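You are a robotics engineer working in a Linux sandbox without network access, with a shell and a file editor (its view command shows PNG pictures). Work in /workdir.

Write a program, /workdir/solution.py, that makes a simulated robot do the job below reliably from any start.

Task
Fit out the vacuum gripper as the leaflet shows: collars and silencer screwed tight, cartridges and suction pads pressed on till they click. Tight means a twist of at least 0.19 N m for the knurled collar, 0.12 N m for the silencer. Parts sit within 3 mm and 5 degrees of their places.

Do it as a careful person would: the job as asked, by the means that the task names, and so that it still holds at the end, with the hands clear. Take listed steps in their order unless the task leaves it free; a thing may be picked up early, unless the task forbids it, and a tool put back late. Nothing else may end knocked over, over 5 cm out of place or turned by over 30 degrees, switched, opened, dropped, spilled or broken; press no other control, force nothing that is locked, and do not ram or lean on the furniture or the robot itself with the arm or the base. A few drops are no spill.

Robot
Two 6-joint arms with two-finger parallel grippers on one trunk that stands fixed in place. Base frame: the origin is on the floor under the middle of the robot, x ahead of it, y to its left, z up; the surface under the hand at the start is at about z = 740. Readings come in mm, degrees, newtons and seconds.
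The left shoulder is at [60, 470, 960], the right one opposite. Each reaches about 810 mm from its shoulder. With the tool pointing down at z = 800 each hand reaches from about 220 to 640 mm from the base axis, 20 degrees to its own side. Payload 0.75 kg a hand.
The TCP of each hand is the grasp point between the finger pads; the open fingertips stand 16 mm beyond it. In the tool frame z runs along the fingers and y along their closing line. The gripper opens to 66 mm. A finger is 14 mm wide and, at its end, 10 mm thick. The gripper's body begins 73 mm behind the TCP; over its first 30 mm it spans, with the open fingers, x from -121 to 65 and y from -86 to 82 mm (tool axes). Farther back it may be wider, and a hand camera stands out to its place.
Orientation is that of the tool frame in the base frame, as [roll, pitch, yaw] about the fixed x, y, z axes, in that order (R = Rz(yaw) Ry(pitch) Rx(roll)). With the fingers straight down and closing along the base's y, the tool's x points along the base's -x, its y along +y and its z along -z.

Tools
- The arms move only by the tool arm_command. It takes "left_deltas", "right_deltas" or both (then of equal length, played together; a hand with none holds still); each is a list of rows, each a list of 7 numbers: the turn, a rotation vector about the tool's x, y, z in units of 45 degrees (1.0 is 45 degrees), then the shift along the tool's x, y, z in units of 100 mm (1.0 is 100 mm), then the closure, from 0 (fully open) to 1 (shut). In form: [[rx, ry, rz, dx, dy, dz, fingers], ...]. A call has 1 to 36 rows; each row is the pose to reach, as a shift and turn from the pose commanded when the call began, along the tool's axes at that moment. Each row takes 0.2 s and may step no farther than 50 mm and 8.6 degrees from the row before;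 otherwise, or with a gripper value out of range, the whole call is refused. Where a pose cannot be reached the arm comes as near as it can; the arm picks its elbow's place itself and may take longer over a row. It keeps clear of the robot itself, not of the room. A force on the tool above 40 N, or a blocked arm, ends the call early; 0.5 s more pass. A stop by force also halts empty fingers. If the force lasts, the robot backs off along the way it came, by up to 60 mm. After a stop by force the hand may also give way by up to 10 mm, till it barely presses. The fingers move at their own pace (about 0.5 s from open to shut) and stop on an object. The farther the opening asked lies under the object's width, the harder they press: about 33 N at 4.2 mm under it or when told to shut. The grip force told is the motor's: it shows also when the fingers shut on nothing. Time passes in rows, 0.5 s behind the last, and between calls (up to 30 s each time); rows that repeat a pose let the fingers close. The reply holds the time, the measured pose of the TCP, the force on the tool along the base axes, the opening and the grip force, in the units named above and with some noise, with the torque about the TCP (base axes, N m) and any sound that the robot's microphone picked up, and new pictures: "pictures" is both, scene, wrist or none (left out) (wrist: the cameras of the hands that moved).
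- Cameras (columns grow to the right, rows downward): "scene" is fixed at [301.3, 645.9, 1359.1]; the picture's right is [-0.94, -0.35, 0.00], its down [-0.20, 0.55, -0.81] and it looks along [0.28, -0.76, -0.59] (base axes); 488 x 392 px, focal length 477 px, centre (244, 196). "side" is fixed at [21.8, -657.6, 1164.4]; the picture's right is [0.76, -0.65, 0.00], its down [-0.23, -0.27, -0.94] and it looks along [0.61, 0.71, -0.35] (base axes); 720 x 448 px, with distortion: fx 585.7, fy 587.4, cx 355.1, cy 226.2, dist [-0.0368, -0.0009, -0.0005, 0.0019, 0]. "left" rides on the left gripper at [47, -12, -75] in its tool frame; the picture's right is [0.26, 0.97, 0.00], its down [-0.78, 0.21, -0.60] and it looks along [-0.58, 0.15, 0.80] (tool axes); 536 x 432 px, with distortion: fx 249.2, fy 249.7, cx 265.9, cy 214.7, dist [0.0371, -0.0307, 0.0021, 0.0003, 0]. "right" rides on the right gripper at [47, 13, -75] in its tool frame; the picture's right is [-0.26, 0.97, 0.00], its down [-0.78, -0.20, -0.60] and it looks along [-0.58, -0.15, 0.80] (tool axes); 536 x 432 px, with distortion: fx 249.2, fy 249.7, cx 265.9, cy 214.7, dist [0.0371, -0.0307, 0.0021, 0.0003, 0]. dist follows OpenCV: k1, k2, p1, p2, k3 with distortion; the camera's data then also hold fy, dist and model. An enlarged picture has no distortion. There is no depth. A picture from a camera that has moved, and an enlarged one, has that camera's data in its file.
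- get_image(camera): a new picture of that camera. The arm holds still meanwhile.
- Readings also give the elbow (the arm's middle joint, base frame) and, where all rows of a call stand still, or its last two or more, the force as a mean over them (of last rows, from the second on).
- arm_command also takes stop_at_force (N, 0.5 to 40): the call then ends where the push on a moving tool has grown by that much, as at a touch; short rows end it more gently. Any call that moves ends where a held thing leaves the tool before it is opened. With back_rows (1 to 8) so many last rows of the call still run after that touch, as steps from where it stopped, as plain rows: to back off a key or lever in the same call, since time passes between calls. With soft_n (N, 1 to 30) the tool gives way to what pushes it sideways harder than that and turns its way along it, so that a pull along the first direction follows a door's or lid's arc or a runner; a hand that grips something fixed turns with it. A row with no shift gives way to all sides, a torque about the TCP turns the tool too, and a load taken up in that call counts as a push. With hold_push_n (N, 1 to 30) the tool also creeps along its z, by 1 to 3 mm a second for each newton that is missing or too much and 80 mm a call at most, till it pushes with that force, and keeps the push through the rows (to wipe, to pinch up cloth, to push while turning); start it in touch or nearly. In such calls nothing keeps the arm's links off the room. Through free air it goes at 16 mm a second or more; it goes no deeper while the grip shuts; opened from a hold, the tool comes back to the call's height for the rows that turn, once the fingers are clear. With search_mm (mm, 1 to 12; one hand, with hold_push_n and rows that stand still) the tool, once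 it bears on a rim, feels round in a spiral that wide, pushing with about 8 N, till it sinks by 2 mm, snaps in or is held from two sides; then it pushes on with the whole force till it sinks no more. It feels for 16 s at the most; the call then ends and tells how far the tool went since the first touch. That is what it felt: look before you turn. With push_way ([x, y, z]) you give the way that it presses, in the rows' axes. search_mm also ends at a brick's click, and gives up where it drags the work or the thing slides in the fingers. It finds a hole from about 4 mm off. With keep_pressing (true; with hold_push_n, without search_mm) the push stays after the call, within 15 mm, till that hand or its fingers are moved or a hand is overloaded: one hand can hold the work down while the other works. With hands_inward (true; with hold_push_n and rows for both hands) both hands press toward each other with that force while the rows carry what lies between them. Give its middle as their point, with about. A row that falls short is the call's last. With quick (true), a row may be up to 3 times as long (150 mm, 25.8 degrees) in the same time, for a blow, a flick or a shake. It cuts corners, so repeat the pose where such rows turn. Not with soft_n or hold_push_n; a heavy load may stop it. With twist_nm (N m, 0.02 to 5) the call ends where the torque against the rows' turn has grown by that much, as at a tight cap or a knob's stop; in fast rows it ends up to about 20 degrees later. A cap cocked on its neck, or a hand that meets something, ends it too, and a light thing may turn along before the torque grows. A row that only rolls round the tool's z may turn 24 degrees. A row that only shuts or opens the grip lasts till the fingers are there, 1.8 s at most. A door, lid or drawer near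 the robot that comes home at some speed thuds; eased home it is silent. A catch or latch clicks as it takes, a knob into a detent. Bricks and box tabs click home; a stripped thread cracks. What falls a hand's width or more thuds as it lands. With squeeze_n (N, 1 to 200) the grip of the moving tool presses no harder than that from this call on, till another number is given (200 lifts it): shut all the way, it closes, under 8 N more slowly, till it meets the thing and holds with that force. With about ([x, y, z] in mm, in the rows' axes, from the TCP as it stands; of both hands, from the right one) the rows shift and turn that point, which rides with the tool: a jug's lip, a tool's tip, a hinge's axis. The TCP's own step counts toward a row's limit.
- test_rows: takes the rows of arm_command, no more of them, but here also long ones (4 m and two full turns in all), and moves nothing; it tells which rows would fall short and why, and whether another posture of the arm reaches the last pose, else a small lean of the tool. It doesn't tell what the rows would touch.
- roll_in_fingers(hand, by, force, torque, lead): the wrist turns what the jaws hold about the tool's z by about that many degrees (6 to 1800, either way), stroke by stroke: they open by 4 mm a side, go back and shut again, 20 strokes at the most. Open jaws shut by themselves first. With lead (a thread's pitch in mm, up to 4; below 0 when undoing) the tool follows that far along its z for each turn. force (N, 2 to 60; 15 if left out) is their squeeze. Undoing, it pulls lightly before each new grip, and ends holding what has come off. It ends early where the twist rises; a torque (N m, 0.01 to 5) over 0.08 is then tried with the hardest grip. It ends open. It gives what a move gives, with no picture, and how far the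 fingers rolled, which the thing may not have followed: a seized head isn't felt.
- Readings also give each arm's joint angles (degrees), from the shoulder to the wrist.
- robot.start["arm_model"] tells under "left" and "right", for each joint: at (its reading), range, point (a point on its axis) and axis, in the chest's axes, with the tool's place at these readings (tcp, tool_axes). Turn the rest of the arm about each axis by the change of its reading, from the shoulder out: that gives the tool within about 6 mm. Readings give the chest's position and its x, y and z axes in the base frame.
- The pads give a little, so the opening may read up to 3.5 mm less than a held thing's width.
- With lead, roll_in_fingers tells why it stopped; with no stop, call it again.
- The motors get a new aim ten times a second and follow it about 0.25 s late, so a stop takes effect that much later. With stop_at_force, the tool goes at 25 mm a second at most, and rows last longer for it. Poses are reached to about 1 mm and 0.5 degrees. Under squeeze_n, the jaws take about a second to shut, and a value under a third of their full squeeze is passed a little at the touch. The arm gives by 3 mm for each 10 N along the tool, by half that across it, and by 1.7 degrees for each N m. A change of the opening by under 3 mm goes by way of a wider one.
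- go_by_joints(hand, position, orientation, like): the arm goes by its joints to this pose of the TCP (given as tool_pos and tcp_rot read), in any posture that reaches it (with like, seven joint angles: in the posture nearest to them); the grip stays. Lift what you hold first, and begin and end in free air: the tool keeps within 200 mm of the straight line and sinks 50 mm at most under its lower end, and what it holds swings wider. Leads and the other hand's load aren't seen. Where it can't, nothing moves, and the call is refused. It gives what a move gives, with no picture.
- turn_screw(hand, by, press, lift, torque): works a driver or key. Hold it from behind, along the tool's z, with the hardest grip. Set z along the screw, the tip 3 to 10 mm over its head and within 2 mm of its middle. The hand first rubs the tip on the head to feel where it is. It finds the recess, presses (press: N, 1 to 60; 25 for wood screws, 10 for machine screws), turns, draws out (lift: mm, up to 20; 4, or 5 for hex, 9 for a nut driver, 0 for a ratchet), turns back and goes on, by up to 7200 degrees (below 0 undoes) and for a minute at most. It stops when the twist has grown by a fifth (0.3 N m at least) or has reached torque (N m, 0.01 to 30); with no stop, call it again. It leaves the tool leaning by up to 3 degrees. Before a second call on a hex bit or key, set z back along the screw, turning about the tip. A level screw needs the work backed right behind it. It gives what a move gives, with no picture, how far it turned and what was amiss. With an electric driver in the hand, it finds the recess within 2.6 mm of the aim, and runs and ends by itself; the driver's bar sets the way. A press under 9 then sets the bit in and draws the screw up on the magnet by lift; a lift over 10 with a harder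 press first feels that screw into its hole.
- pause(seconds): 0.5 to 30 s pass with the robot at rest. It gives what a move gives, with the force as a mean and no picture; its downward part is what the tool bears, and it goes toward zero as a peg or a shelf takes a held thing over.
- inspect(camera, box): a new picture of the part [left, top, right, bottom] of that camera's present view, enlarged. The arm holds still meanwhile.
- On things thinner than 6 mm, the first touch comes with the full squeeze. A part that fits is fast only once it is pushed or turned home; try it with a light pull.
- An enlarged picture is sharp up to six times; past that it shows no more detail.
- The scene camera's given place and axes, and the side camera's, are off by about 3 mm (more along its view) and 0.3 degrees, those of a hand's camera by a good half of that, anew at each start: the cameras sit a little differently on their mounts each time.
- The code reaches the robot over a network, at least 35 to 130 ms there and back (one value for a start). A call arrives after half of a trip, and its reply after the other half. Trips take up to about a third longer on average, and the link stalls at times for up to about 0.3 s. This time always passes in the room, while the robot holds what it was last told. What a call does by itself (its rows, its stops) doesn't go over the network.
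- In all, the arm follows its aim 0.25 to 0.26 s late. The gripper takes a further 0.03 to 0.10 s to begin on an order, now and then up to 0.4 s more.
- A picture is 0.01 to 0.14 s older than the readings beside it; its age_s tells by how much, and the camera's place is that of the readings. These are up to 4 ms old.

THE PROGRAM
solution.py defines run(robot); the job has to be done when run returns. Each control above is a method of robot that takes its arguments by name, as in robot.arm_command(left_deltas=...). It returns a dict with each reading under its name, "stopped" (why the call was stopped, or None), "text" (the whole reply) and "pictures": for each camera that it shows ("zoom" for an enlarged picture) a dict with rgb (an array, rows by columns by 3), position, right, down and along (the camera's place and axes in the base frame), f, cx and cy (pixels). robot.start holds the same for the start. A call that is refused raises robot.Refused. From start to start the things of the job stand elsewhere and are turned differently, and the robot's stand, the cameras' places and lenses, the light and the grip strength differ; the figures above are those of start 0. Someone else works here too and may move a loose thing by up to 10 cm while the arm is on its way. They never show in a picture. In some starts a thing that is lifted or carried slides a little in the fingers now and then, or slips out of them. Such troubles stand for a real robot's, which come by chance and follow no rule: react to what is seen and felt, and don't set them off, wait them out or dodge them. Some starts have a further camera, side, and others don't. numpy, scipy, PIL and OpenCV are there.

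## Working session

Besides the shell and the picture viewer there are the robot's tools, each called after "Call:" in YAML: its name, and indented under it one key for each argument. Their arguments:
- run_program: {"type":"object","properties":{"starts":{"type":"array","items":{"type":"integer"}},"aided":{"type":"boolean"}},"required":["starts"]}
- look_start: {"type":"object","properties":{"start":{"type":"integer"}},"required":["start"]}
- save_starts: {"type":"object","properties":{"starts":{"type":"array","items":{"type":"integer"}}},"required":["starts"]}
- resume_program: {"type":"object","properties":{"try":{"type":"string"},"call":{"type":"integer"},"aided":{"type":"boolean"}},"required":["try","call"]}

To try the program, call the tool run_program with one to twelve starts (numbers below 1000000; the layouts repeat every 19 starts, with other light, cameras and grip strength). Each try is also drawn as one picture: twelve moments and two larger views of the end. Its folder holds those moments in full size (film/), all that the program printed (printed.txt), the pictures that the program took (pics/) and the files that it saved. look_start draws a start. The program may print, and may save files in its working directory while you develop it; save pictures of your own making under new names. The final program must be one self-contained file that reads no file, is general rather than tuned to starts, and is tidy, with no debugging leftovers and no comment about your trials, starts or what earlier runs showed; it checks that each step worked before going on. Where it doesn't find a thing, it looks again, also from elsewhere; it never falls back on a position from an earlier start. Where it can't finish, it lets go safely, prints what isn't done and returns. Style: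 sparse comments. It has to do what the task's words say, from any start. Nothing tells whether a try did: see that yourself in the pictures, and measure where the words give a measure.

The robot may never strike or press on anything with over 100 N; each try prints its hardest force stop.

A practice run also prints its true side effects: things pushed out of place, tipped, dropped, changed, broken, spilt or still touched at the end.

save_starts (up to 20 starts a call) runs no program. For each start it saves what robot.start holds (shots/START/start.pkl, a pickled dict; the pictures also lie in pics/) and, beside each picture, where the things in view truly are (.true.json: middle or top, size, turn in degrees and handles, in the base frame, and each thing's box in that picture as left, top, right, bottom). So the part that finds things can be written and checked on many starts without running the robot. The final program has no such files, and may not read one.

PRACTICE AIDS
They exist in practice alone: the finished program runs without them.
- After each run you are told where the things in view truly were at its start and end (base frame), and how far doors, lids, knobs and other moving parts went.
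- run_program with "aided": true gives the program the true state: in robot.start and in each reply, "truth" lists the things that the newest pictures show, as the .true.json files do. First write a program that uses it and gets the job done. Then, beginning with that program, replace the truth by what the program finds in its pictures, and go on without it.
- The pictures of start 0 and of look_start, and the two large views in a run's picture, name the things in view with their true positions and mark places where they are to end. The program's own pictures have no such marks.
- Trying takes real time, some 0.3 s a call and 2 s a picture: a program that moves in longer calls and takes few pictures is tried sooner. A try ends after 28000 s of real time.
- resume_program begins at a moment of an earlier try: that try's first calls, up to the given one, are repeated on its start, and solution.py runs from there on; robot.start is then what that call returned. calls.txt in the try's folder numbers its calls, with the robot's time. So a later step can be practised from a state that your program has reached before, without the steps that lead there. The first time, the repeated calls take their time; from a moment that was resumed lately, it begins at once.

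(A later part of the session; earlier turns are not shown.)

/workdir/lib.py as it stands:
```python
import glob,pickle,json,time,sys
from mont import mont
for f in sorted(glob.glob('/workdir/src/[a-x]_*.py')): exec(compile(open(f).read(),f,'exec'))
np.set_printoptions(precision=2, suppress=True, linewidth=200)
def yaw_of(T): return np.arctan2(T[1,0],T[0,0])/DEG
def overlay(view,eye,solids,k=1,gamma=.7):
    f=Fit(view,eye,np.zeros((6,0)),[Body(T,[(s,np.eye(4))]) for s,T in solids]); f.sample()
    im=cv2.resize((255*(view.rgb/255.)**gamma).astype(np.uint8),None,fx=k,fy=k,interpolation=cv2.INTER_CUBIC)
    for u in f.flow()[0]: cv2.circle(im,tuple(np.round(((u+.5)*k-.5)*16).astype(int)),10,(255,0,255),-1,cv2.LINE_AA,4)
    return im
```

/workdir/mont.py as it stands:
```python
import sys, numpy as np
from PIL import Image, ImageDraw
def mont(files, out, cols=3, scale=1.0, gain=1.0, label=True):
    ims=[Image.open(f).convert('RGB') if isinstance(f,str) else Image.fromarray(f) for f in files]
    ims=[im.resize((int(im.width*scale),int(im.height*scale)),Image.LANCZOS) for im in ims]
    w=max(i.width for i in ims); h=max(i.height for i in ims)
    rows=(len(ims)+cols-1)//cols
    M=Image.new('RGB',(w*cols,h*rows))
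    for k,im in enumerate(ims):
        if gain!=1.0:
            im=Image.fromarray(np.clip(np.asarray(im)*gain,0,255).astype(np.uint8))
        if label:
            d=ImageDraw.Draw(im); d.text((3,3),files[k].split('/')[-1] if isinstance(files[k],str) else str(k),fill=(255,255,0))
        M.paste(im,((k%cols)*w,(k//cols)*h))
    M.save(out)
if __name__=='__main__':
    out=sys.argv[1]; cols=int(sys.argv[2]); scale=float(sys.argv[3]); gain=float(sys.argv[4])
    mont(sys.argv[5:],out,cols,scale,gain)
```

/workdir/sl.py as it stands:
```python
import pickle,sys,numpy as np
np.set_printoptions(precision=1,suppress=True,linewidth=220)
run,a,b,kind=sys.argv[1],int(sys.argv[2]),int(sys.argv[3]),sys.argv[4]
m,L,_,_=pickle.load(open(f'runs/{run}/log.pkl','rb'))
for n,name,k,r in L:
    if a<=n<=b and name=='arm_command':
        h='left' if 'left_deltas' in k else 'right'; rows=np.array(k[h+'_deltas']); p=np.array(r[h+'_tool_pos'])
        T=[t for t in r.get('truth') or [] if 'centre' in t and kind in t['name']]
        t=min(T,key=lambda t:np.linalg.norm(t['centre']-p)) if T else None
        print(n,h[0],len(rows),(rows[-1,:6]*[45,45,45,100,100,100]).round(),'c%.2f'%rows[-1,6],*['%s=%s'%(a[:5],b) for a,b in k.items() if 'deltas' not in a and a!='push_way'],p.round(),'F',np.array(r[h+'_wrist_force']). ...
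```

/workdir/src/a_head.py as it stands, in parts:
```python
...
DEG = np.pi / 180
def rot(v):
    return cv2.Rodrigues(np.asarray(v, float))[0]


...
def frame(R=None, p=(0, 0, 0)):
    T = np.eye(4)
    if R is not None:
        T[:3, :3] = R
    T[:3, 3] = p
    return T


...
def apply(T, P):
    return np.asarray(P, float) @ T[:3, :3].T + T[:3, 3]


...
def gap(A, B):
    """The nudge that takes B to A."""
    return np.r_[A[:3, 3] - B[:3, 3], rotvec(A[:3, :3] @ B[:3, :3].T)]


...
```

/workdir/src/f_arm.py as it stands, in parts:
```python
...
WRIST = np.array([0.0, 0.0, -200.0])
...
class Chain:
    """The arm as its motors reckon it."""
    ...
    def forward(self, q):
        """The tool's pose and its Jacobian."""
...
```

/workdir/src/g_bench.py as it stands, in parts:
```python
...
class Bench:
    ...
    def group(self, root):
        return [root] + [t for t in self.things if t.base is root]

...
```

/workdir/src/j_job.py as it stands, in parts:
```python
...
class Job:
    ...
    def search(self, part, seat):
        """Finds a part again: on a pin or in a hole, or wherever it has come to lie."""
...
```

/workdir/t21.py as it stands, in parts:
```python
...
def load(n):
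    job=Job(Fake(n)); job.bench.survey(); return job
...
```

```bash
cd /workdir && cat t31.py; python3 - <<'E'
import pickle,numpy as np
np.set_printoptions(precision=1,suppress=True,linewidth=200)
m,L,_,_=pickle.load(open('runs/019_start15/log.pkl','rb'))
for n,name,k,r in L:
    if 896<=n<=906 and name=='arm_command' and 'right_deltas' in k:
        print(n,r['right_joint angles'],r['right_tool_pos'],r['right_tcp_rot'],r['t'], np.array(k['right_deltas'])[-3:,:6]*[45,45,45,100,100,100] if n in(899,901) else '')
E
```

```text
from lib import *
np.set_printoptions(precision=1,suppress=True,linewidth=200)
run,a,b=sys.argv[1],int(sys.argv[2]),int(sys.argv[3])
m,L,_,E=pickle.load(open(f'runs/{run}/log.pkl','rb')); st=E[0]
for n,nm,k,r in L:
    if a<=n<=b and nm=='arm_command':
        h='left' if 'left_deltas' in k else 'right'; ch=Chain(m[h],frame(np.transpose(st["chest axes"]), [0,0,960]))
        q=np.radians(r[h+'_joint angles'])[ch.joints]; T=ch.forward(q)[0]
        print(n,len(k[h+'_deltas']),(np.array(k[h+'_deltas'][-1][:6])*[45,45,45,100,100,100]),q/DEG,'%.1f'%np.linalg.norm(apply(T,WRIST)-ch.points[1]),'z%.0f'%T[2,3],'t%.1f'%r['t'])
898 [49.1, 44.0, 0.0, 38.4, -1.5, 98.0, -57.3] [422.0, -59.7, 974.1] [-179.5, -1.3, -73.8] 1219.5 
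899 [61.3, 56.0, 0.0, 44.3, -1.4, 79.9, -63.3] [341.2, 32.9, 825.7] [-179.6, -1.3, -55.3] 1222.2 [[   0.     0.1  -18.4 -113.7   53.7  108.6]
 [   0.     0.1  -18.5 -114.    54.1  129.2]
 [   0.     0.   -18.5 -114.4   54.6  149.9]]
900 [61.3, 56.0, 0.0, 44.5, -1.4, 79.8, -63.3] [340.8, 33.1, 823.9] [-179.8, -1.4, -55.2] 1223.0 
901 [60.7, 60.8, 0.0, 44.3, -1.2, 77.1, -64.1] [344.6, 27.0, 776.4] [178.6, -2.0, -54.8] 1224.8 [[-2.4  0.9 -0.5  2.6  6.9 34.9]
 [-2.4  0.8 -0.6  3.   6.5 44.6]
 [-1.8  0.4 -0.7  1.8  2.6 50.6]]
902 [60.7, 61.0, 0.0, 44.7, -1.3, 76.5, -64.1] [342.2, 26.9, 771.8] [178.6, -2.0, -54.8] 1225.5 
904 [60.7, 61.0, 0.0, 44.7, -1.3, 76.5, -64.1] [342.1, 26.8, 771.4] [178.6, -2.0, -54.8] 1227.2 
905 [60.7, 61.0, 0.0, 44.7, -1.3, 76.8, -64.1] [344.8, 26.4, 771.4] [178.2, -2.2, -55.0] 1228.1 
906 [60.7, 61.0, 0.0, 44.2, -1.3, 77.7, -64.1] [342.8, 25.7, 774.5] [177.9, -2.4, -54.9] 1229.1 
```

View /workdir/runs/019_start15/f0902.jpg

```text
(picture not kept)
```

```bash
cd /workdir && cat replay.py; cat lib.py; cat t36.py
```

```text
from lib import *
class Done(Exception): pass
def load_pic(f):
    d=json.load(open(f[:-4]+'.json')); d['rgb']=cv2.imread(f)[...,::-1].copy(); return d
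def load_run(run):
    m,L,_,E=pickle.load(open(f'runs/{run}/log.pkl','rb'))
    fs=[f for f in sorted(glob.glob(f'runs/{run}/pics/*.png'),key=lambda f:int(f.split('/')[-1].split('_')[0])) if '/000_' not in f]
    it=iter(fs); out=[]
    for n,name,k,r in L:
        r=dict(r)
        if name in('get_image','inspect') or k.get('pictures'):
            f=next(it); r['file']=f
        out.append((n,name,k,r))
    return m,out,E
class Replay:
    Refused=KeyError
    def __init__(self,run):
        m,self.L,self.E=load_run(run); n=int(run.split('start')[1]); self.i=0
        self.start=self.E[0] if self.E else pickle.load(open(f'shots/{n}/start.pkl','rb'))
        self.start['arm_model']=m
        self.start['pictures']={f.split('_')[-1][:-4]:load_pic(f) for f in glob.glob(f'runs/{run}/pics/000_*.png')}
    def __getattr__(self,name):
        def call(**k):
            n,nm,kk,r=self.L[self.i]; self.i+=1
            if nm!=name or bool(k.get('pictures'))!=bool(kk.get('pictures')): raise Done((n,name,nm))
            if 'file' in r: r=dict(r,pictures={r['file'].split('_')[-1][:-4]:load_pic(r['file'])})
            return r
        return call
import glob,pickle,json,time,sys
from mont import mont
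for f in sorted(glob.glob('/workdir/src/[a-x]_*.py')): exec(compile(open(f).read(),f,'exec'))
np.set_printoptions(precision=2, suppress=True, linewidth=200)
def yaw_of(T): return np.arctan2(T[1,0],T[0,0])/DEG
def overlay(view,eye,solids,k=1,gamma=.7):
    f=Fit(view,eye,np.zeros((6,0)),[Body(T,[(s,np.eye(4))]) for s,T in solids]); f.sample()
    im=cv2.resize((255*(view.rgb/255.)**gamma).astype(np.uint8),None,fx=k,fy=k,interpolation=cv2.INTER_CUBIC)
    for u in f.flow()[0]: cv2.circle(im,tuple(np.round(((u+.5)*k-.5)*16).astype(int)),10,(255,0,255),-1,cv2.LINE_AA,4)
    return im
from replay import *
run='018_start5'; job=Job(Replay(run)); job.prepare(); b=job.bench
part=[t for t in b.things if t.kind=='silencer'][0]; b.things.remove(part)
fs=sorted(glob.glob(f'runs/{run}/pics/*scene.png')); print(fs[:4])
b.scene=View(load_pic(fs[2])); z=View(load_pic(f'runs/{run}/pics/071_zoom.png'))
t=time.time(); r=b.sightings(z,part,np.array([508,20,740.]),160); print(time.time()-t)
for s,T in sorted(r,key=first)[::-1][:5]: print(round(s,2),apply(T,UP*26),T[:3,2],b.unchanged(part,T))
c=np.linalg.norm(b.scene.tone-b.first_scene.tone,axis=2); print(np.percentile(c,[50,90,99]))
```

```bash
cd /workdir && cat > t37.py <<'E'
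from lib import *
np.set_printoptions(precision=1,suppress=True,linewidth=200)
run,h,a,b=sys.argv[1],sys.argv[2],int(sys.argv[3]),int(sys.argv[4])
m,L,_,E=pickle.load(open(f'runs/{run}/log.pkl','rb')); st=E[0]
ch=Chain(m[h],frame(np.transpose(st["chest axes"]), st['chest position']))
def ik(T,q):
    for _ in range(30):
        at,J=ch.forward(q); s=np.linalg.lstsq(J,gap(T,at),rcond=None)[0]; q=q+s*min(1,.2/max(abs(s).max(),1e-9))
    return q
Q=lambda r:np.radians(r[h+'_joint angles'])[ch.joints]
C=ch.forward(Q(st))[0]
for n,nm,k,r in L:
    if nm=='arm_command' and h+'_deltas' in k:
        row=np.array(k[h+'_deltas'][-1]); C=C@frame(rot(row[:3]*45*DEG),row[3:6]*100); q=Q(r)
        if r.get('stopped'): C=ch.forward(q)[0]
        if a<=n<=b: print(n,len(k[h+'_deltas']),q/DEG,'cmd-q',(ik(C,q)-q)/DEG,'dpos',gap(C,ch.forward(q)[0])[:3],'str %.0f'%np.linalg.norm(apply(C,WRIST)-ch.points[1]),'F',np.array(r[h+'_wrist_force']),(r.get('stopped') or '')[:30])
E
python3 t37.py 019_start15 right 880 904
```

```text
898 36 [ 49.1  44.   38.4  -1.5  98.  -57.3] cmd-q [-0.   0.8 -0.4  0.   0.2  0.4] dpos [ 0.6  0.6 -4.9] str 590 F [-8.3 -9.  -2.9] 
899 10 [ 61.3  56.   44.3  -1.4  79.9 -63.3] cmd-q [-0.1  1.2 -0.7  0.1  0.4  0.4] dpos [-0.5 -1.4 -8.7] str 582 F [1.1 1.8 2.2] 
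900 1 [ 61.3  56.   44.5  -1.4  79.8 -63.3] cmd-q [-0.1  1.2 -0.9  0.1  0.5  0.4] dpos [-0.2 -0.9 -7.7] str 582 F [1.8 2.5 2.7] 
901 3 [ 60.7  60.8  44.3  -1.2  77.1 -64.1] cmd-q [ 0.2  1.2 -0.3  0.4 -0.2  0.2] dpos [ -4.1  -0.  -10.7] str 581 F [-2.  -2.7  2.1] 
902 1 [ 60.7  61.   44.7  -1.3  76.5 -64.1] cmd-q [ 0.2  1.  -0.7  0.5  0.4  0.2] dpos [-4.1  0.6 -6.7] str 581 F [1.6 2.4 0.7] 
904 1 [ 60.7  61.   44.7  -1.3  76.5 -64.1] cmd-q [ 0.2  1.  -0.7  0.5  0.4  0.2] dpos [-4.1  0.6 -6.7] str 581 F [ 2.   3.4 -0.1] 
```

```bash
cd /workdir && grep -A6 "===== sleeve (50, -88)" runs/019_start11/out.txt | cut -c1-170; python3 - <<'E'
import cv2,numpy as np
a=cv2.imread('/workdir/runs/019_start11/f0394.jpg'); b=cv2.imread('/workdir/runs/019_start11/pics/000_scene.png')
b=cv2.resize(b,None,fx=648/392,fy=648/392,interpolation=cv2.INTER_CUBIC)
cv2.imwrite('/workdir/v/a.jpg',np.hstack([a,b]))
E
cat src/b_shape.py
```

```text
#392 t640 ===== sleeve (50, -88)
#392 t640 route 23.2s left [404.5 -25.4 740. ]
#394 t671  look 0.66 n547 [0.9 0.5 0.7] [ 0.  -0.2  0.5] sleeve 0.69 frame 0.70 sleeve board 0.92 pad board 0.31
#394 t671 PICK left sleeve [567.4 127.7 754. ] tilt 27
#396 t674  look 0.60 n524 [-0.7  0.3 -1. ] [-0.1  0.2  0.1] sleeve 0.62 frame 0.59 sleeve board 0.91 pad board 0.32
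#396 t674 TROUBLE the left hand met something ['fetch', 'grasp', 'pinch', 'lower']
#402 t680   lift 4 calls [ 1.5  0.  28.3] o 32.8
# ---------------------------------------------------------------- shapes

class Shape:
    """Boxes and turned solids, with points along the edges that a camera can see."""

    def __init__(self):
        self.edges = np.zeros((0, 7))
        self.boxes = np.zeros((0, 6))
        self.cones = np.zeros((0, 7))
        self.blocks = np.zeros((0, 6))
        self.tints = []

    def mark(self, P, tangent, weight):
        rows = np.c_[P, np.broadcast_to(tangent, P.shape), np.full(len(P), weight)]
        self.edges = np.vstack([self.edges, rows])

    def line(self, a, b, n, weight):
        a, b = np.array(a, float), np.array(b, float)
        self.mark(a + ((np.arange(n) + 0.5) / n)[:, None] * (b - a), unit(b - a), weight)

    def box(self, lo, hi, counts, weight):
        self.boxes = np.vstack([self.boxes, np.r_[lo, hi]])
        for k, n in enumerate(counts):
            i, j = (k + 1) % 3, (k + 2) % 3
            for u in (lo[i], hi[i]):
                for v in (lo[j], hi[j]):
                    a, b = np.array(lo, float), np.array(hi, float)
                    a[i] = b[i] = u
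                    a[j] = b[j] = v
                    if n:
                        self.line(a, b, n, weight)
        return self

    def circle(self, r, z, n, weight=1.0, at=(0, 0)):
        a = (np.arange(n) + 0.5) * 2 * np.pi / n
        c, s = np.cos(a), np.sin(a)
        self.mark(np.c_[at[0] + r * c, at[1] + r * s, np.full(n, z)], np.c_[-s, c, 0 * a], weight)
        return self

    def cone(self, r0, z0, r1, z1, n, at=(0, 0)):
        self.cones = np.vstack([self.cones, [at[0], at[1], r0, z0, r1, z1, n]])
        return self

    def tint(self, hue, point):
        self.tints.append((hue, point))
        return self

    def outline(self, eye):
        """Edge points, tangents and weights, with the silhouettes seen from eye."""
        cones = np.repeat(self.cones, self.cones[:, 6].astype(int), axis=0)
        if not len(cones):
            return self.edges
        x, y, r0, z0, r1, z1, _ = cones.T
        u = np.concatenate([(np.arange(n) + 0.5) / max(n, 1) for n in self.cones[:, 6].astype(int)])
        r, z, slope = r0 + u * (r1 - r0), z0 + u * (z1 - z0), (r1 - r0) / (z1 - z0)
        cos = (r + slope * (eye[2] - z)) / np.hypot(eye[0] - x, eye[1] - y)
        rows = [self.edges]
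        for side in (-1, 1):
            a = np.arctan2(eye[1] - y, eye[0] - x) + side * np.arccos(np.clip(cos, -1, 1))
            c, s = np.cos(a), np.sin(a)
            rows.append(np.c_[x + r * c, y + r * s, z, unit(np.c_[slope * c, slope * s, 1 + 0 * c]),
                              abs(cos) < 0.85])
        return np.vstack(rows)

    def distance(self, P):
        """How far each point lies outside the shape."""
        x, y, r0, z0, r1, z1, _ = self.cones.T
        side = np.hypot(P[:, :1] - x, P[:, 1:2] - y) - np.maximum(r0, r1)
        round_ones = np.stack([side, np.maximum(z0 - P[:, 2:], P[:, 2:] - z1), 0 * side - 99], 2)
        b = np.vstack([self.boxes, self.blocks])
        d = np.concatenate([np.maximum(b[:, :3] - P[:, None], P[:, None] - b[:, 3:]), round_ones], 1)
        return (np.linalg.norm(np.maximum(d, 0), axis=2) + np.minimum(d.max(2), 0)).min(1)

    def hides(self, P, eye, skin=0.25):
        """Which of the points P lie behind this shape, seen from eye."""
        d = eye - P
        d = np.where(abs(d) < 1e-6, 1e-6, d)
        hidden = np.zeros(len(P), bool)
        for b in self.boxes:
            t0, t1 = (b[:3] + skin - P) / d, (b[3:] - skin - P) / d
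            hidden |= np.maximum(np.minimum(t0, t1).max(1), 0) < np.minimum(np.maximum(t0, t1).min(1), 1)
        if len(self.cones):
            x, y, r0, z0, r1, z1, _ = self.cones.T
            t0, t1 = (z0 + skin - P[:, 2:]) / d[:, 2:], (z1 - skin - P[:, 2:]) / d[:, 2:]
            lo, hi = np.maximum(np.minimum(t0, t1), 0), np.minimum(np.maximum(t0, t1), 1)
            ex, ey, dx, dy = P[:, :1] - x, P[:, 1:2] - y, d[:, :1], d[:, 1:2]
            t = np.clip(-(ex * dx + ey * dy) / (dx * dx + dy * dy), lo, hi)
            r = r0 + (r1 - r0) * (P[:, 2:] + t * d[:, 2:] - z0) / (z1 - z0) - skin
            hidden |= ((lo < hi) & ((ex + t * dx) ** 2 + (ey + t * dy) ** 2 < r * r)).any(1)
        return hidden
```

View /workdir/v/a.jpg

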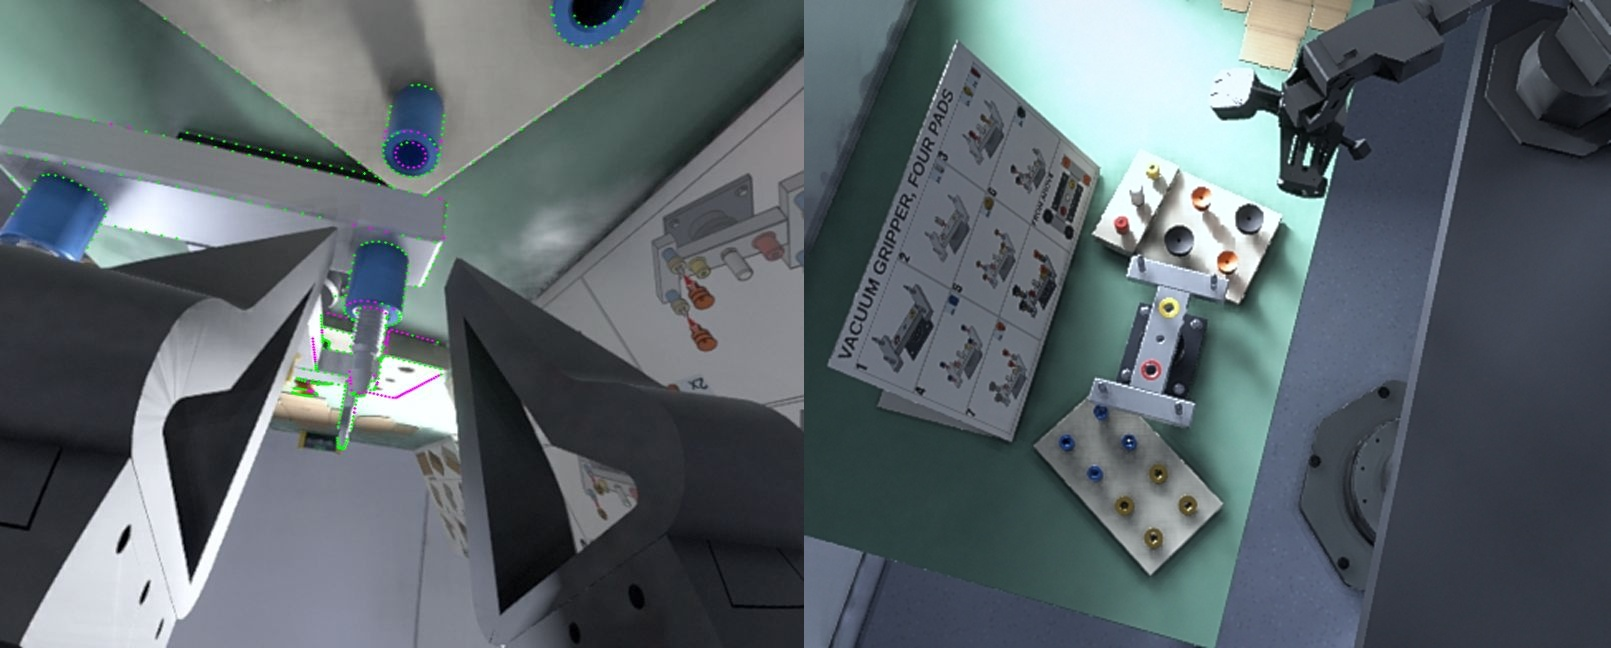

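```bash
cd /workdir && for r in 019_start0 019_start3 019_start8 019_start10 019_start4 019_start16 017_start2 017_start5 017_start6 017_start9 018_start9; do echo "-- $r"; python3 sl.py $r 40 110 silencer | grep -E "twist=0\.|squee" | head -4 | sed -E 's/\[[-0-9. ]+\] c1.00//; s/e is now the measured one/STOP/' | cut -c1-150; done
```

```text
-- 019_start0
63 l 1  squee=18 [508.  29. 851.] F [ 1. -2.  1.] o 18.8 g15 ([510, 20, 827], 105, 0)  
64 l 10  twist=0.068 [508.  30. 850.] F [-3.  3. -0.] o 19.6 g17 ([510, 20, 827], 91, 0)  STOP
69 l 1  squee=200 [509.  28. 854.] F [-7.  6.  0.] o 20.6 g33 ([510, 20, 827], 88, 0)  
70 l 30  twist=0.17 [508.  29. 854.] F [-3.  3.  1.] o 18.7 g33 ([510, 20, 826], 26, 0)  STOP
-- 019_start3
63 l 1  squee=18 [508.  24. 853.] F [ 13. -14.  -0.] o 18.7 g16 ([510, 20, 827], 85, 0)  
64 l 10  twist=0.068 [509.  23. 856.] F [ 3. -4.  2.] o 19.3 g18 ([510, 20, 827], 62, 0)  STOP
69 l 1  squee=200 [507.  24. 855.] F [-2.  2. -0.] o 20.1 g33 ([510, 20, 826], 61, 0)  
70 l 31  twist=0.17 [509.  25. 855.] F [-7.  6.  0.] o 20.0 g33 ([510, 20, 826], -31, 0)  
-- 019_start8
66 l 1  squee=18 [506.  16. 851.] F [-3.  4.  2.] o 18.9 g16 ([510, 19, 827], 140, 1)  
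67 l 10  twist=0.068 [507.  20. 851.] F [-0.  2. -1.] o 20.0 g16 ([510, 20, 827], 113, 0)  STOP
71 l 1  squee=200 [507.  17. 851.] F [-1.  2.  1.] o 20.7 g33 ([510, 20, 827], 111, 0)  
72 l 31  twist=0.17 [506.  18. 850.] F [-1.  0.  0.] o 19.3 g33 ([510, 20, 826], 51, 0)  STOP
-- 019_start10
70 l 1  squee=18 [506.  25. 851.] F [ 3. -3. -0.] o 18.9 g17 ([510, 20, 827], 92, 0)  
71 l 10  twist=0.068 [504.  25. 852.] F [ 6. -6.  5.] o 19.1 g17 ([508, 19, 828], 42, 9)  STOP
77 l 1  squee=200 [508.  22. 853.] F [-7.  6. -1.] o 20.6 g23 ([510, 20, 827], -8, 0)  
78 l 31  twist=0.17 [508.  24. 853.] F [ 7. -6.  7.] o 20.2 g22 ([510, 20, 826], -101, 0)  
-- 019_start4
56 r 1  squee=18 [409. -77. 855.] F [2. 2. 5.] o 18.9 g16 ([410, -80, 827], 110, 0)  
57 r 10  twist=0.068 [409. -77. 854.] F [-1. -0.  2.] o 18.9 g16 ([410, -80, 826], -31, 0)  
63 r 1  squee=18 [408. -78. 854.] F [ 5.  6. -0.] o 19.0 g16 ([410, -80, 826], -30, 0)  
64 r 19  twist=0.068 [409. -77. 853.] F [ 5.  6. -1.] o 19.0 g16 ([410, -80, 825], 50, 0)  
-- 019_start16
57 l 1  squee=18 [461.  72. 857.] F [-2.  2.  3.] o 18.6 g16 ([460, 70, 827], 86, 0)  
58 l 10  twist=0.068 [460.  72. 858.] F [ 4. -6.  7.] o 18.6 g16 ([460, 70, 826], -50, 0)  
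63 l 1  squee=18 [462.  70. 853.] F [ 7. -6.  3.] o 18.7 g16 ([460, 70, 826], -49, 0)  
64 l 19  twist=0.068 [462.  70. 853.] F [ 3. -3. -0.] o 18.7 g17 ([460, 70, 825], 31, 0)  
-- 017_start2
60 l 1  squee=18 [510.  26. 854.] F [-6.  6. -0.] o 18.9 g16 ([510, 20, 827], 127, 0)  
61 l 10  twist=0.068 [511.  26. 854.] F [-4.  4.  2.] o 19.7 g18 ([510, 20, 826], 97, 0)  STOP
70 l 1  squee=200 [511.  27. 856.] F [ 1. -2.  0.] o 19.7 g33 ([510, 20, 826], 96, 0)  
71 l 31  twist=0.17 [510.  28. 858.] F [-3.  2. -0.] o 19.6 g33 ([510, 20, 826], 9, 0)  
-- 017_start5
68 l 1  squee=18 [507.  22. 856.] F [ 10. -10.  -1.] o 19.1 g16 ([510, 20, 827], 122, 0)  
69 l 10  twist=0.068 [510.  20. 859.] F [ 7. -5. -2.] o 19.5 g17 ([510, 20, 826], -18, 0)  
72 l 1  squee=18 [507.  20. 862.] F [-1.  1. -6.] o 18.8 g17 ([510, 20, 826], -18, 0)  
73 l 19  twist=0.068 [504.  15. 868.] F [ 6. -7.  6.] o 0.2 g22 ([510, 20, 825], -173, 0)  STOP
-- 017_start6
47 l 1  squee=18 [508.  30. 855.] F [-9.  9.  0.] o 18.9 g15 ([510, 21, 827], 102, 1)  
48 l 10  twist=0.068 [511.  28. 856.] F [ 10. -10.   7.] o 19.6 g18 ([510, 20, 826], -43, 0)  
53 l 1  squee=18 [510.  29. 856.] F [ 7. -7.  3.] o 19.6 g17 ([510, 20, 826], -43, 0)  
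54 l 19  twist=0.068 [511.  30. 853.] F [ 9. -8.  6.] o 19.7 g18 ([510, 20, 825], 24, 0)  
-- 017_start9
64 l 1  squee=18 [507.  17. 867.] F [-6.  6. -3.] o 18.5 g16 ([511, 19, 831], 102, 0)  
65 l 10  twist=0.068 [507.  20. 870.] F [-6.  6. -1.] o 0.0 g22 ([510, 20, 826], -29, 0)  STOP
80 l 1  squee=18 [507.  19. 859.] F [-8.  9. -1.] o 18.8 g15 ([510, 20, 826], -29, 0)  
81 l 10  twist=0.068 [508.  19. 859.] F [ 5. -5.  6.] o 19.5 g17 ([510, 20, 825], -180, 0)  
-- 018_start9
64 l 1  squee=18 [506.  19. 857.] F [-6.  6.  2.] o 18.7 g17 ([510, 20, 827], 101, 0)  
65 l 10  twist=0.068 [507.  19. 857.] F [ 3. -4.  1.] o 19.8 g18 ([510, 20, 827], 70, 0)  STOP
68 l 1  squee=200 [506.  20. 857.] F [ 6. -7.  4.] o 20.1 g29 ([510, 20, 827], 69, 0)  
69 l 31  twist=0.17 [506.  19. 858.] F [ 2. -2.  2.] o 20.0 g29 ([510, 20, 826], -15, 0)  
```

```bash
cd /workdir && grep -E "gauge" runs/019_start16/out.txt | head -8 | cut -c1-150; python3 - <<'E'
import re,glob,numpy as np
for kind in ('silencer','ejector','filter','spacer','knurled','large','small'):
    out=[]
    for f in glob.glob('/workdir/runs/019_start*/out.txt'):
        tilt=None
        for l in open(f):
            m=re.search(r'tilt (\d+)$',l.strip())
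            if m and ('INSERT' in l or 'screwed' in l or 'PICK' in l): tilt=int(m.group(1))
            m=re.search(r'gauge (\S+) n\d+ z(\S+) .*true '+kind+r'.*d\[(.*?)\]',l)
            if m and float(m.group(1))>.4: out.append((tilt,float(m.group(3).split()[2])))
    o=np.array(out)
    print(kind,[ '%d-%d: n%d %.1f sd%.1f max%.1f'%(a,b,len(x),x.mean(),x.std(),abs(x).max()) for a,b in((0,8),(8,18),(18,50)) for x in [o[(o[:,0]>=a)&(o[:,0]<b),1]] if len(x)])
E
```

```text
#49 t96   gauge 0.65 n64 z-2.3 lean [-0.1 -0. ] home -8 true silencer [460.0, 70.0, 827.0] d[ 7.4  9.  -0.7] yaw 86.0 tilt 0
#54 t114   gauge 0.66 n63 z-0.7 lean [-0.1  0.1] home -8 true silencer [460.0, 70.0, 827.0] d[ 7.4  8.9 -2.3] yaw 86.0 tilt 0
#98 t194   gauge 0.66 n63 z-3.0 lean [-0.2  0.2] home -8 true silencer [460.0, 70.0, 822.0] d[ 7.4  8.9 -5. ] yaw 91.0 tilt 0
#102 t199   gauge 0.66 n63 z-3.6 lean [-0.2  0.2] home -8 true silencer [460.0, 70.0, 822.0] d[ 7.4  8.9 -4.4] yaw 91.0 tilt 0
#127 t227   gauge 0.65 n63 z-3.4 lean [-0.2  0.2] home -8 true silencer [460.0, 70.0, 822.0] d[ 7.4  8.9 -4.6] yaw 86.0 tilt 0
#131 t232   gauge 0.65 n63 z-3.9 lean [-0.2  0.2] home -8 true silencer [460.0, 70.0, 822.0] d[ 7.4  8.9 -4.1] yaw 86.0 tilt 0
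#148 t252   gauge 0.62 n63 z-3.2 lean [-0.2  0.2] home -8 true silencer [460.0, 70.0, 822.0] d[ 7.4  8.9 -4.8] yaw 86.0 tilt 0
#152 t256   gauge 0.68 n63 z-3.4 lean [-0.2  0.2] home -8 true silencer [460.0, 70.0, 822.0] d[ 7.4  8.8 -4.6] yaw 86.0 tilt 0
silencer ['0-8: n76 -3.7 sd2.1 max5.5', '8-18: n12 -1.2 sd0.5 max1.7', '18-50: n14 0.2 sd1.2 max2.4']
ejector ['0-8: n23 -2.7 sd1.0 max4.0', '8-18: n6 -0.1 sd0.1 max0.3', '18-50: n3 -0.6 sd0.4 max0.9']
filter ['0-8: n3 -2.7 sd0.3 max2.9', '8-18: n1 -0.9 sd0.0 max0.9', '18-50: n8 -0.7 sd0.6 max1.8']
spacer ['0-8: n17 -0.1 sd0.7 max2.0', '8-18: n11 0.1 sd0.8 max1.7', '18-50: n19 0.4 sd0.5 max1.8']
knurled ['0-8: n69 0.3 sd1.1 max3.1', '8-18: n29 0.4 sd0.8 max2.0', '18-50: n43 0.3 sd0.6 max1.6']
large ['0-8: n15 0.6 sd0.7 max2.3', '8-18: n4 0.2 sd0.2 max0.5', '18-50: n16 0.5 sd0.6 max1.7']
small ['0-8: n25 0.0 sd0.6 max1.4', '8-18: n7 0.4 sd0.8 max1.7', '18-50: n12 -0.1 sd0.5 max1.0']
```

```bash
cd /workdir && python3 sl.py 019_start12 578 588 collar | cut -c1-170; python3 sl.py 019_start0 721 726 collar | cut -c1-170; grep -B8 "TROUBLE" runs/019_start0/out.txt | cut -c1-150;  python3 sl.py 019_start10 878 885 large | cut -c1-170; grep -E "large|snap" runs/019_start10/out.txt | tail -8 | cut -c1-160
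```

```text
578 l 2 [ 0. -0. -0. -2.  2.  8.] c0.41 [439. 319. 783.] F [-3.  1.  3.] o 39.7 g0 ([439, 321, 760], 69, 0)  
579 l 2 [ 0. -1. -0. -2.  0. -0.] c0.41 [442. 319. 782.] F [-2.  0.  2.] o 39.7 g0 ([439, 321, 760], 69, 0)  
580 l 2 [-0.  1.  0.  2. -2. 12.] c0.41 [443. 319. 774.] F [1. 1. 1.] o 39.7 g0 ([439, 321, 760], 69, 0)  
581 l 1 [0. 0. 0. 0. 0. 0.] c1.00 squee=200 [443. 319. 774.] F [ 1. -0.  4.] o 24.1 g23 ([439, 322, 760], 69, 1)  
582 l 2 [  0.  -1.  -0.  -4.   0. -14.] c1.00 [441. 319. 774.] F [ 3. -1. -4.] o 24.1 g23 ([438, 322, 762], 69, 1)  
583 l 2 [ 0. -0. -0. -1.  0. -6.] c1.00 [442. 318. 781.] F [ 4. -1. -4.] o 24.1 g23 ([439, 322, 769], 69, 1)  
584 l 2 [-0. -0. -0. -0.  0. -6.] c1.00 [442. 318. 786.] F [ 2. -0. -5.] o 24.1 g24 ([438, 322, 775], 69, 1)  
585 l 2 [-0. -0. -0.  0.  0. -7.] c1.00 [442. 319. 794.] F [ 3. -1. -4.] o 24.1 g23 ([439, 322, 782], 69, 1)  
586 l 13 [   0.    1.   19.   34. -135. -105.] c1.00 [445. 320. 927.] F [ 0. -0.  2.] o 0.0 g16 ([460, 208, 832], 46, 0)  e is now the measured one
587 l 1 [0. 0. 0. 0. 0. 0.] c1.00 [444. 320. 927.] F [ 1. -0.  3.] o 0.0 g16 ([460, 208, 832], 46, 0)  
588 r 1 [0. 0. 0. 0. 0. 0.] c0.48 [ 174. -681. 1044.] F [-1.  3. -3.] o 34.3 g0 ([460, 208, 832], 46, 0)  
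721 r 2 [ 1.  1.  0.  7. -2. -9.] c0.44 [555. -68. 845.] F [ 2.  1. -3.] o 37.3 g0 ([560, -68, 836], -121, 0)  
722 r 2 [ 0.  0. -0.  1. -1. -2.] c0.44 [558. -66. 850.] F [ 7.  7. -2.] o 37.3 g0 ([560, -68, 836], -121, 0)  
723 r 2 [-1. -1. -0. -4.  0.  1.] c0.44 [557. -67. 849.] F [11.  9. -2.] o 37.3 g0 ([560, -68, 836], -121, 0)  
724 r 1 [0. 0. 0. 0. 0. 0.] c1.00 squee=9 [554. -67. 851.] F [ 7.  5. -0.] o 25.0 g5 ([560, -68, 836], -121, 0)  
725 r 19 [ -0.   0. -81.   0.   0.   0.] c1.00 twist=0.11200000000000002 [556. -70. 856.] F [-2. -2.  2.] o 18.5 g6 ([560, -68, 835], 30, 0)  e is now the measured one
726 l 1 [0. 0. 0. 0. 0. 0.] c0.41 [ 189.  684. 1042.] F [-0. -3. -3.] o 39.2 g0 ([460, 108, 832], 60, 0)  
#701 t1119   lower 1 calls [-0.3 -0.8  1.2] F 0.5
#703 t1128   roll -140..140 (0.11200000000000002,)  tw 0.01 o 24.9 24.5 F 0.4
#708 t1135   lower 3 calls [ 0.7 -0.   2.7] F -3.2
#710 t1142   roll -140..139 (0.11200000000000002,)  tw 0.04 o 25.4 23.9 F 0.0
#713 t1147   lower 1 calls [0.8 1.  0.7] F -0.6
#715 t1157   roll -140..139 (0.11200000000000002,)  tw 0.09 o 25.1 24.1 F 0.3
#723 t1167   lower 6 calls [-1.1 -1.  -0.6] F -1.5
#725 t1174 !! None stopped in row 17 (right hand): the held thing left the tool; the commanded pose is now the measured one
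#725 t1174 TROUBLE stopped in row 17 (right hand): the held thing left the tool; the commanded pose is now the measured one ['tighten', 'screw', 'roll
878 r 2 [-1. -1.  0. -4.  0. -1.] c0.15 [ 507. -217.  806.] F [ 4.  3. -3.] o 56.1 g0 ([519, -210, 772], 91, 0)  
879 r 2 [ 1. -0. -0. -1.  2. -2.] c0.15 [ 507. -216.  806.] F [ 5.  3. -4.] o 56.1 g0 ([519, -210, 772], 91, 0)  
880 r 2 [ 0. -0. -0. -1.  1. -1.] c0.15 [ 506. -217.  806.] F [ 4.  3. -4.] o 56.1 g0 ([519, -210, 772], 91, 0)  
881 r 2 [-1. -0.  0. -3. -1. -1.] c0.15 [ 507. -216.  808.] F [ 5.  2. -4.] o 56.1 g0 ([519, -210, 772], 91, 0)  
882 r 2 [-2.  2.  1. 17. -4. 15.] c0.15 [ 510. -218.  801.] F [-1. -0.  2.] o 56.1 g0 ([519, -210, 772], 91, 0)  
883 r 2 [-2.  0.  1.  5. -3.  7.] c0.15 [ 508. -216.  792.] F [-5. -0.  7.] o 55.9 g0 ([519, -210, 772], 91, 0)  
884 r 2 [-2. -0.  1.  1. -2.  3.] c0.15 [ 509. -212.  795.] F [-8. -1. 14.] o 55.0 g0 ([519, -210, 772], 91, 0)  
885 l 1 [0. 0. 0. 0. 0. 0.] c0.15 [ 183.  686. 1041.] F [1. 1. 0.] o 55.8 g0 ([560, 108, 858], 179, 2)  
#930 t1627   gauge 0.79 n88 z35.3 lean [ 3.1 -2.3] home 36 true large su [461.0, 107.0, 858.0] d[-0.7  3.9  0.8] yaw 128.0 tilt 5
#933 t1642  look 0.64 n716 [ 0.6 -0.2 -0.4] [-0.  -0.   0.2] large pad 0.71 frame 0.59 sleeve board 0.76 pad board 0.69
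#933 t1642 PICK left large pad [460.7 103.8 839.3] tilt 0
#935 t1644  look 0.63 n618 [ 0.  -0.7  0.6] [-0. -0.  0.] large pad 0.67 frame 0.56 sleeve board 0.69
#958 t1669  look 0.66 n695 [-0.2 -0.3 -0.4] [ 0.3 -0.1  0.2] large pad 0.76 frame 0.60 sleeve board 0.80 pad board 0.68
#958 t1669   gauge 0.82 n59 z35.7 lean [-0.3  1. ] home 36 true large su [460.0, 108.0, 860.0] d[-0.6  3.9  2.3] yaw 128.0 tilt 2
#992 t1716 !! snap None
#1027 t1758 !! snap None
```

```bash
cd /workdir && python3 sl.py 019_start10 944 958 large | cut -c1-170; python3 sl.py 019_start10 918 929 large | cut -c1-170; for s in 4 7; do grep -E "INSERT|PICK|gauge|snap" runs/019_start$s/out.txt | sed -n '/large pad/,$p' | cut -c1-150; done
```

```text
944 l 2 [-0. -0.  0. -1. -3. -0.] c0.15 [464. 105. 883.] F [-8.  7.  0.] o 55.8 g0 ([461, 107, 858], 128, 5)  
945 l 2 [ 0.  0. -0.  2.  2.  0.] c0.15 [463. 107. 880.] F [ 4. -2.  1.] o 55.8 g0 ([461, 107, 858], 128, 5)  
946 l 2 [ 0. -1. -0. -2.  1. -1.] c0.15 [464. 106. 881.] F [-3.  3.  0.] o 55.8 g0 ([461, 107, 858], 128, 5)  
947 l 2 [ 0. -0. -0. -0.  0. -2.] c0.15 [464. 106. 880.] F [ 5. -5.  0.] o 55.8 g0 ([461, 107, 858], 128, 5)  
948 l 2 [  0.  -1.   0.  -0.  -3. -13.] c0.15 [465. 105. 884.] F [ 8. -6. -1.] o 55.8 g0 ([461, 107, 858], 128, 5)  
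949 l 1 [0. 0. 0. 0. 0. 0.] c1.00 squee=200 [465. 106. 884.] F [ 5. -4. -0.] o 40.0 g23 ([461, 108, 858], 128, 5)  
950 l 2 [-0.  1.  0.  3. -1.  0.] c1.00 [464. 108. 884.] F [ 0.  1. -3.] o 40.0 g23 ([461, 108, 858], 128, 3)  
951 l 2 [-0.  0.  0.  1. -0.  0.] c1.00 [464. 108. 884.] F [ 13. -11.   0.] o 40.0 g23 ([461, 108, 858], 128, 3)  
952 l 2 [-0.  0.  0.  1. -0.  0.] c1.00 [464. 107. 884.] F [ 1. -0. -3.] o 40.0 g23 ([460, 108, 858], 128, 2)  
953 l 2 [ 0. -0.  0. -1. -1.  0.] c1.00 [464. 107. 885.] F [ 2.  0. -2.] o 40.0 g23 ([460, 108, 859], 128, 2)  
954 l 2 [ 0. -0.  0. -0. -1.  0.] c1.00 [464. 107. 885.] F [-1.  2. -3.] o 40.0 g23 ([460, 108, 859], 128, 2)  
955 l 2 [-0. -0.  0. -0. -1.  1.] c1.00 [463. 109. 884.] F [0. 3. 0.] o 40.0 g23 ([460, 108, 860], 128, 2)  
956 l 1 [0. 0. 0. 0. 0. 0.] c0.15 [459. 102. 886.] F [ 7. -6.  0.] o 55.9 g0 ([460, 108, 860], 128, 2)  
957 l 3 [  0.  -1.  -0.  -1.   0. -31.] c0.15 [459. 103. 910.] F [ 2. -2. -3.] o 55.9 g0 ([460, 108, 860], 128, 2)  
958 l 1 [0. 0. 0. 0. 0. 0.] c0.15 pictu=wrist [460. 103. 910.] F [ 1. -3. -3.] o 55.9 g0 ([460, 108, 860], 128, 2)  
918 r 2 [ 0.  0.  0.  2. -0.  2.] c1.00 [460. 102. 881.] F [-0. -1.  4.] o 39.9 g22 ([462, 107, 865], 128, 6)  
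919 r 2 [-0.  1.  0.  3. -0.  2.] c1.00 [460. 102. 881.] F [-4. -6.  5.] o 39.9 g23 ([462, 107, 865], 128, 6)  
920 r 2 [ 0.  0.  0.  3. -1.  2.] c1.00 [460. 101. 880.] F [-4. -7.  5.] o 39.9 g23 ([462, 107, 864], 128, 6)  
921 r 2 [-0.  0.  0.  3. -0.  2.] c1.00 [460. 101. 880.] F [ 1. -0.  8.] o 39.9 g23 ([462, 107, 864], 128, 6)  
922 r 2 [-0.  0.  0.  3. -0.  2.] c1.00 [460. 100. 880.] F [-5. -7.  9.] o 39.9 g23 ([462, 107, 864], 128, 6)  
923 r 2 [-0.  1.  0.  3.  0.  2.] c1.00 [460. 100. 880.] F [-2. -4.  9.] o 39.9 g23 ([462, 107, 864], 128, 6)  
924 r 2 [-0.  0.  0.  3.  0.  2.] c1.00 [460. 101. 878.] F [-0. -2. 11.] o 39.9 g23 ([462, 107, 863], 128, 6)  
925 r 2 [-0.  0.  0.  3. -0.  2.] c1.00 [460. 100. 874.] F [ 2. -0.  9.] o 39.6 g23 ([461, 107, 858], 128, 6) snap 
926 r 2 [ 0.  0.  0.  2. -0.  3.] c1.00 [460. 100. 874.] F [-4. -5. 14.] o 39.6 g22 ([461, 107, 858], 128, 6)  
927 r 2 [  0.  -3.  -0. -25.   0. -21.] c1.00 [460. 100. 874.] F [-2. -3.  2.] o 39.6 g22 ([461, 107, 858], 128, 6)  
928 r 1 [0. 0. 0. 0. 0. 0.] c0.15 [460. 100. 874.] F [1. 1. 1.] o 55.5 g0 ([461, 107, 858], 128, 5)  
929 r 5 [ -0.  -1.  -0. -35.  10. -41.] c0.15 [458.  99. 909.] F [ 0.  0. -4.] o 55.5 g0 ([461, 107, 858], 128, 5)  
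#757 t1282 PICK right large pad [ 343.5 -338.9  754. ] tilt 18
#770 t1296 INSERT large pad (50, 88) tilt 18
#783 t1314 !! snap None
#791 t1322   gauge 0.83 n78 z34.5 lean [5.  5.5] home 36 true large su [461.0, 9.0, 858.0] d[ 7.4 -3.1  1.7] yaw 106.0 tilt 7
#794 t1338 PICK left large pad [452.1  10.4 838.5] tilt 15
#805 t1350   gauge 0.84 n74 z35.6 lean [2.7 3.6] home 36 true large su [461.0, 9.0, 858.0] d[ 8.1 -2.6  0.5] yaw 106.0 tilt 5
#807 t1353 PICK left large pad [452.1  10.4 839.6] tilt 15
#830 t1378   gauge 0.85 n72 z36.9 lean [-3.  -1.7] home 36 true large su [459.0, 8.0, 859.0] d[ 7.9 -1.9  0.1] yaw 104.0 tilt 4
#832 t1380 PICK left large pad [452.1  10.4 840.9] tilt 15
#848 t1397   gauge 0.85 n70 z36.8 lean [-1.2 -1.9] home 36 true large su [460.0, 7.0, 859.0] d[ 8.3 -2.8  0.2] yaw 104.0 tilt 4
#851 t1410 PICK right large pad [ 425.4 -281.7  754. ] tilt 3
#864 t1424 INSERT large pad (-50, 88) tilt 3
#880 t1443 !! snap None
#886 t1449   gauge 0.81 n69 z36.2 lean [1.  1.1] home 36 true large su [360.0, 8.0, 858.0] d[ 7.6 -2.  -0.2] yaw 112.0 tilt 2
#888 t1454 PICK right small pad [ 352.7 -270.9  754. ] tilt 0
#900 t1467 INSERT small pad (50, -88) tilt 0
#913 t1487 SEEK es: [[1.0, 0.0, 0.0001], [0.0, 1.0, 0.0], [-0.0001, 0.0, 1.0]] | heard: snap | stopped in row 3 (right hand): it sank and bears again,
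#913 t1487 !! snap stopped in row 3 (right hand): it sank and bears again, or is held from two sides; the commanded pose is now the measured one
#923 t1497   gauge 0.79 n74 z37.0 lean [2.6 1.9] home 36 true small su [461.0, -167.0, 858.0] d[ 6.7 -2.  -0.9] yaw 84.0 tilt 4
#925 t1500 PICK right small pad [ 453.4 -165.6  841. ] tilt 0
#940 t1516   gauge 0.78 n72 z36.6 lean [0.7 0.3] home 36 true small su [460.0, -168.0, 858.0] d[ 6.4 -2.5 -0.6] yaw 85.0 tilt 2
#942 t1520 PICK right small pad [ 414.7 -353.6  754. ] tilt 0
#955 t1534 INSERT small pad (-50, -88) tilt 0
#965 t1547 !! snap None
#970 t1553   gauge 0.78 n73 z36.0 lean [2.9 3. ] home 36 true small su [361.0, -167.0, 858.0] d[ 6.7 -1.6  0. ] yaw 109.0 tilt 5
#972 t1555 PICK right small pad [ 353.4 -166.4  840. ] tilt 0
#986 t1570   gauge 0.79 n70 z37.0 lean [-1.6  0.1] home 36 true small su [360.0, -168.0, 858.0] d[ 7.1 -1.7 -1. ] yaw 109.0 tilt 2
#738 t1238 PICK right large pad [ 379.3 -275.   754. ] tilt 21
#752 t1252 INSERT large pad (50, 88) tilt 21
#771 t1275 !! snap None
#778 t1283   gauge 0.79 n78 z35.5 lean [-0.1  3.3] home 36 true large su [410.0, 59.0, 858.0] d[ 0.6 -1.1  0.5] yaw 136.0 tilt 3
#781 t1298 PICK left large pad [409.4  59.1 839.5] tilt 0
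#805 t1322   gauge 0.84 n68 z35.0 lean [ 2.1 -1.5] home 36 true large su [411.0, 58.0, 858.0] d[ 1.  -0.6  1. ] yaw 136.0 tilt 3
#808 t1336 PICK right large pad [ 429.2 -184.2  754. ] tilt 6
#818 t1347 INSERT large pad (-50, 88) tilt 6
#834 t1366 !! snap None
#841 t1373   gauge 0.77 n72 z36.2 lean [1.6 3.9] home 36 true large su [310.0, 59.0, 858.0] d[ 0.1 -0.9 -0.1] yaw 110.0 tilt 4
#844 t1388 PICK left large pad [309.4  58.7 840.2] tilt 0
#857 t1402   gauge 0.74 n64 z36.1 lean [0.6 1.3] home 36 true large su [310.0, 59.0, 858.0] d[ 0.4 -0.1 -0.1] yaw 109.0 tilt 3
#860 t1414 PICK right small pad [ 449.9 -253.8  754. ] tilt 0
#872 t1426 INSERT small pad (50, -88) tilt 0
#886 t1442 !! snap None
#892 t1448   gauge 0.74 n74 z35.8 lean [2.2 2.2] home 36 true small su [411.0, -117.0, 858.0] d[ 0.3 -0.8  0.2] yaw 124.0 tilt 4
#894 t1451 PICK right small pad [ 410.  -116.9  839.8] tilt 0
#907 t1466   gauge 0.74 n70 z37.5 lean [-3.2 -4. ] home 36 true small su [409.0, -119.0, 858.0] d[ 0.  -0.8 -1.4] yaw 124.0 tilt 6
#909 t1468 PICK right small pad [ 410.  -116.9  841.5] tilt 0
#921 t1481   gauge 0.75 n69 z36.4 lean [-1.1 -2. ] home 36 true small su [410.0, -118.0, 858.0] d[ 0.4 -0.4 -0.4] yaw 124.0 tilt 4
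#923 t1485 PICK right small pad [ 357.7 -207.4  754. ] tilt 0
#935 t1498 INSERT small pad (-50, -88) tilt 0
#950 t1515 !! snap None
#955 t1520   gauge 0.75 n72 z36.1 lean [0.6 2.2] home 36 true small su [310.0, -117.0, 858.0] d[-0.2 -0.4 -0.1] yaw 132.0 tilt 2
```

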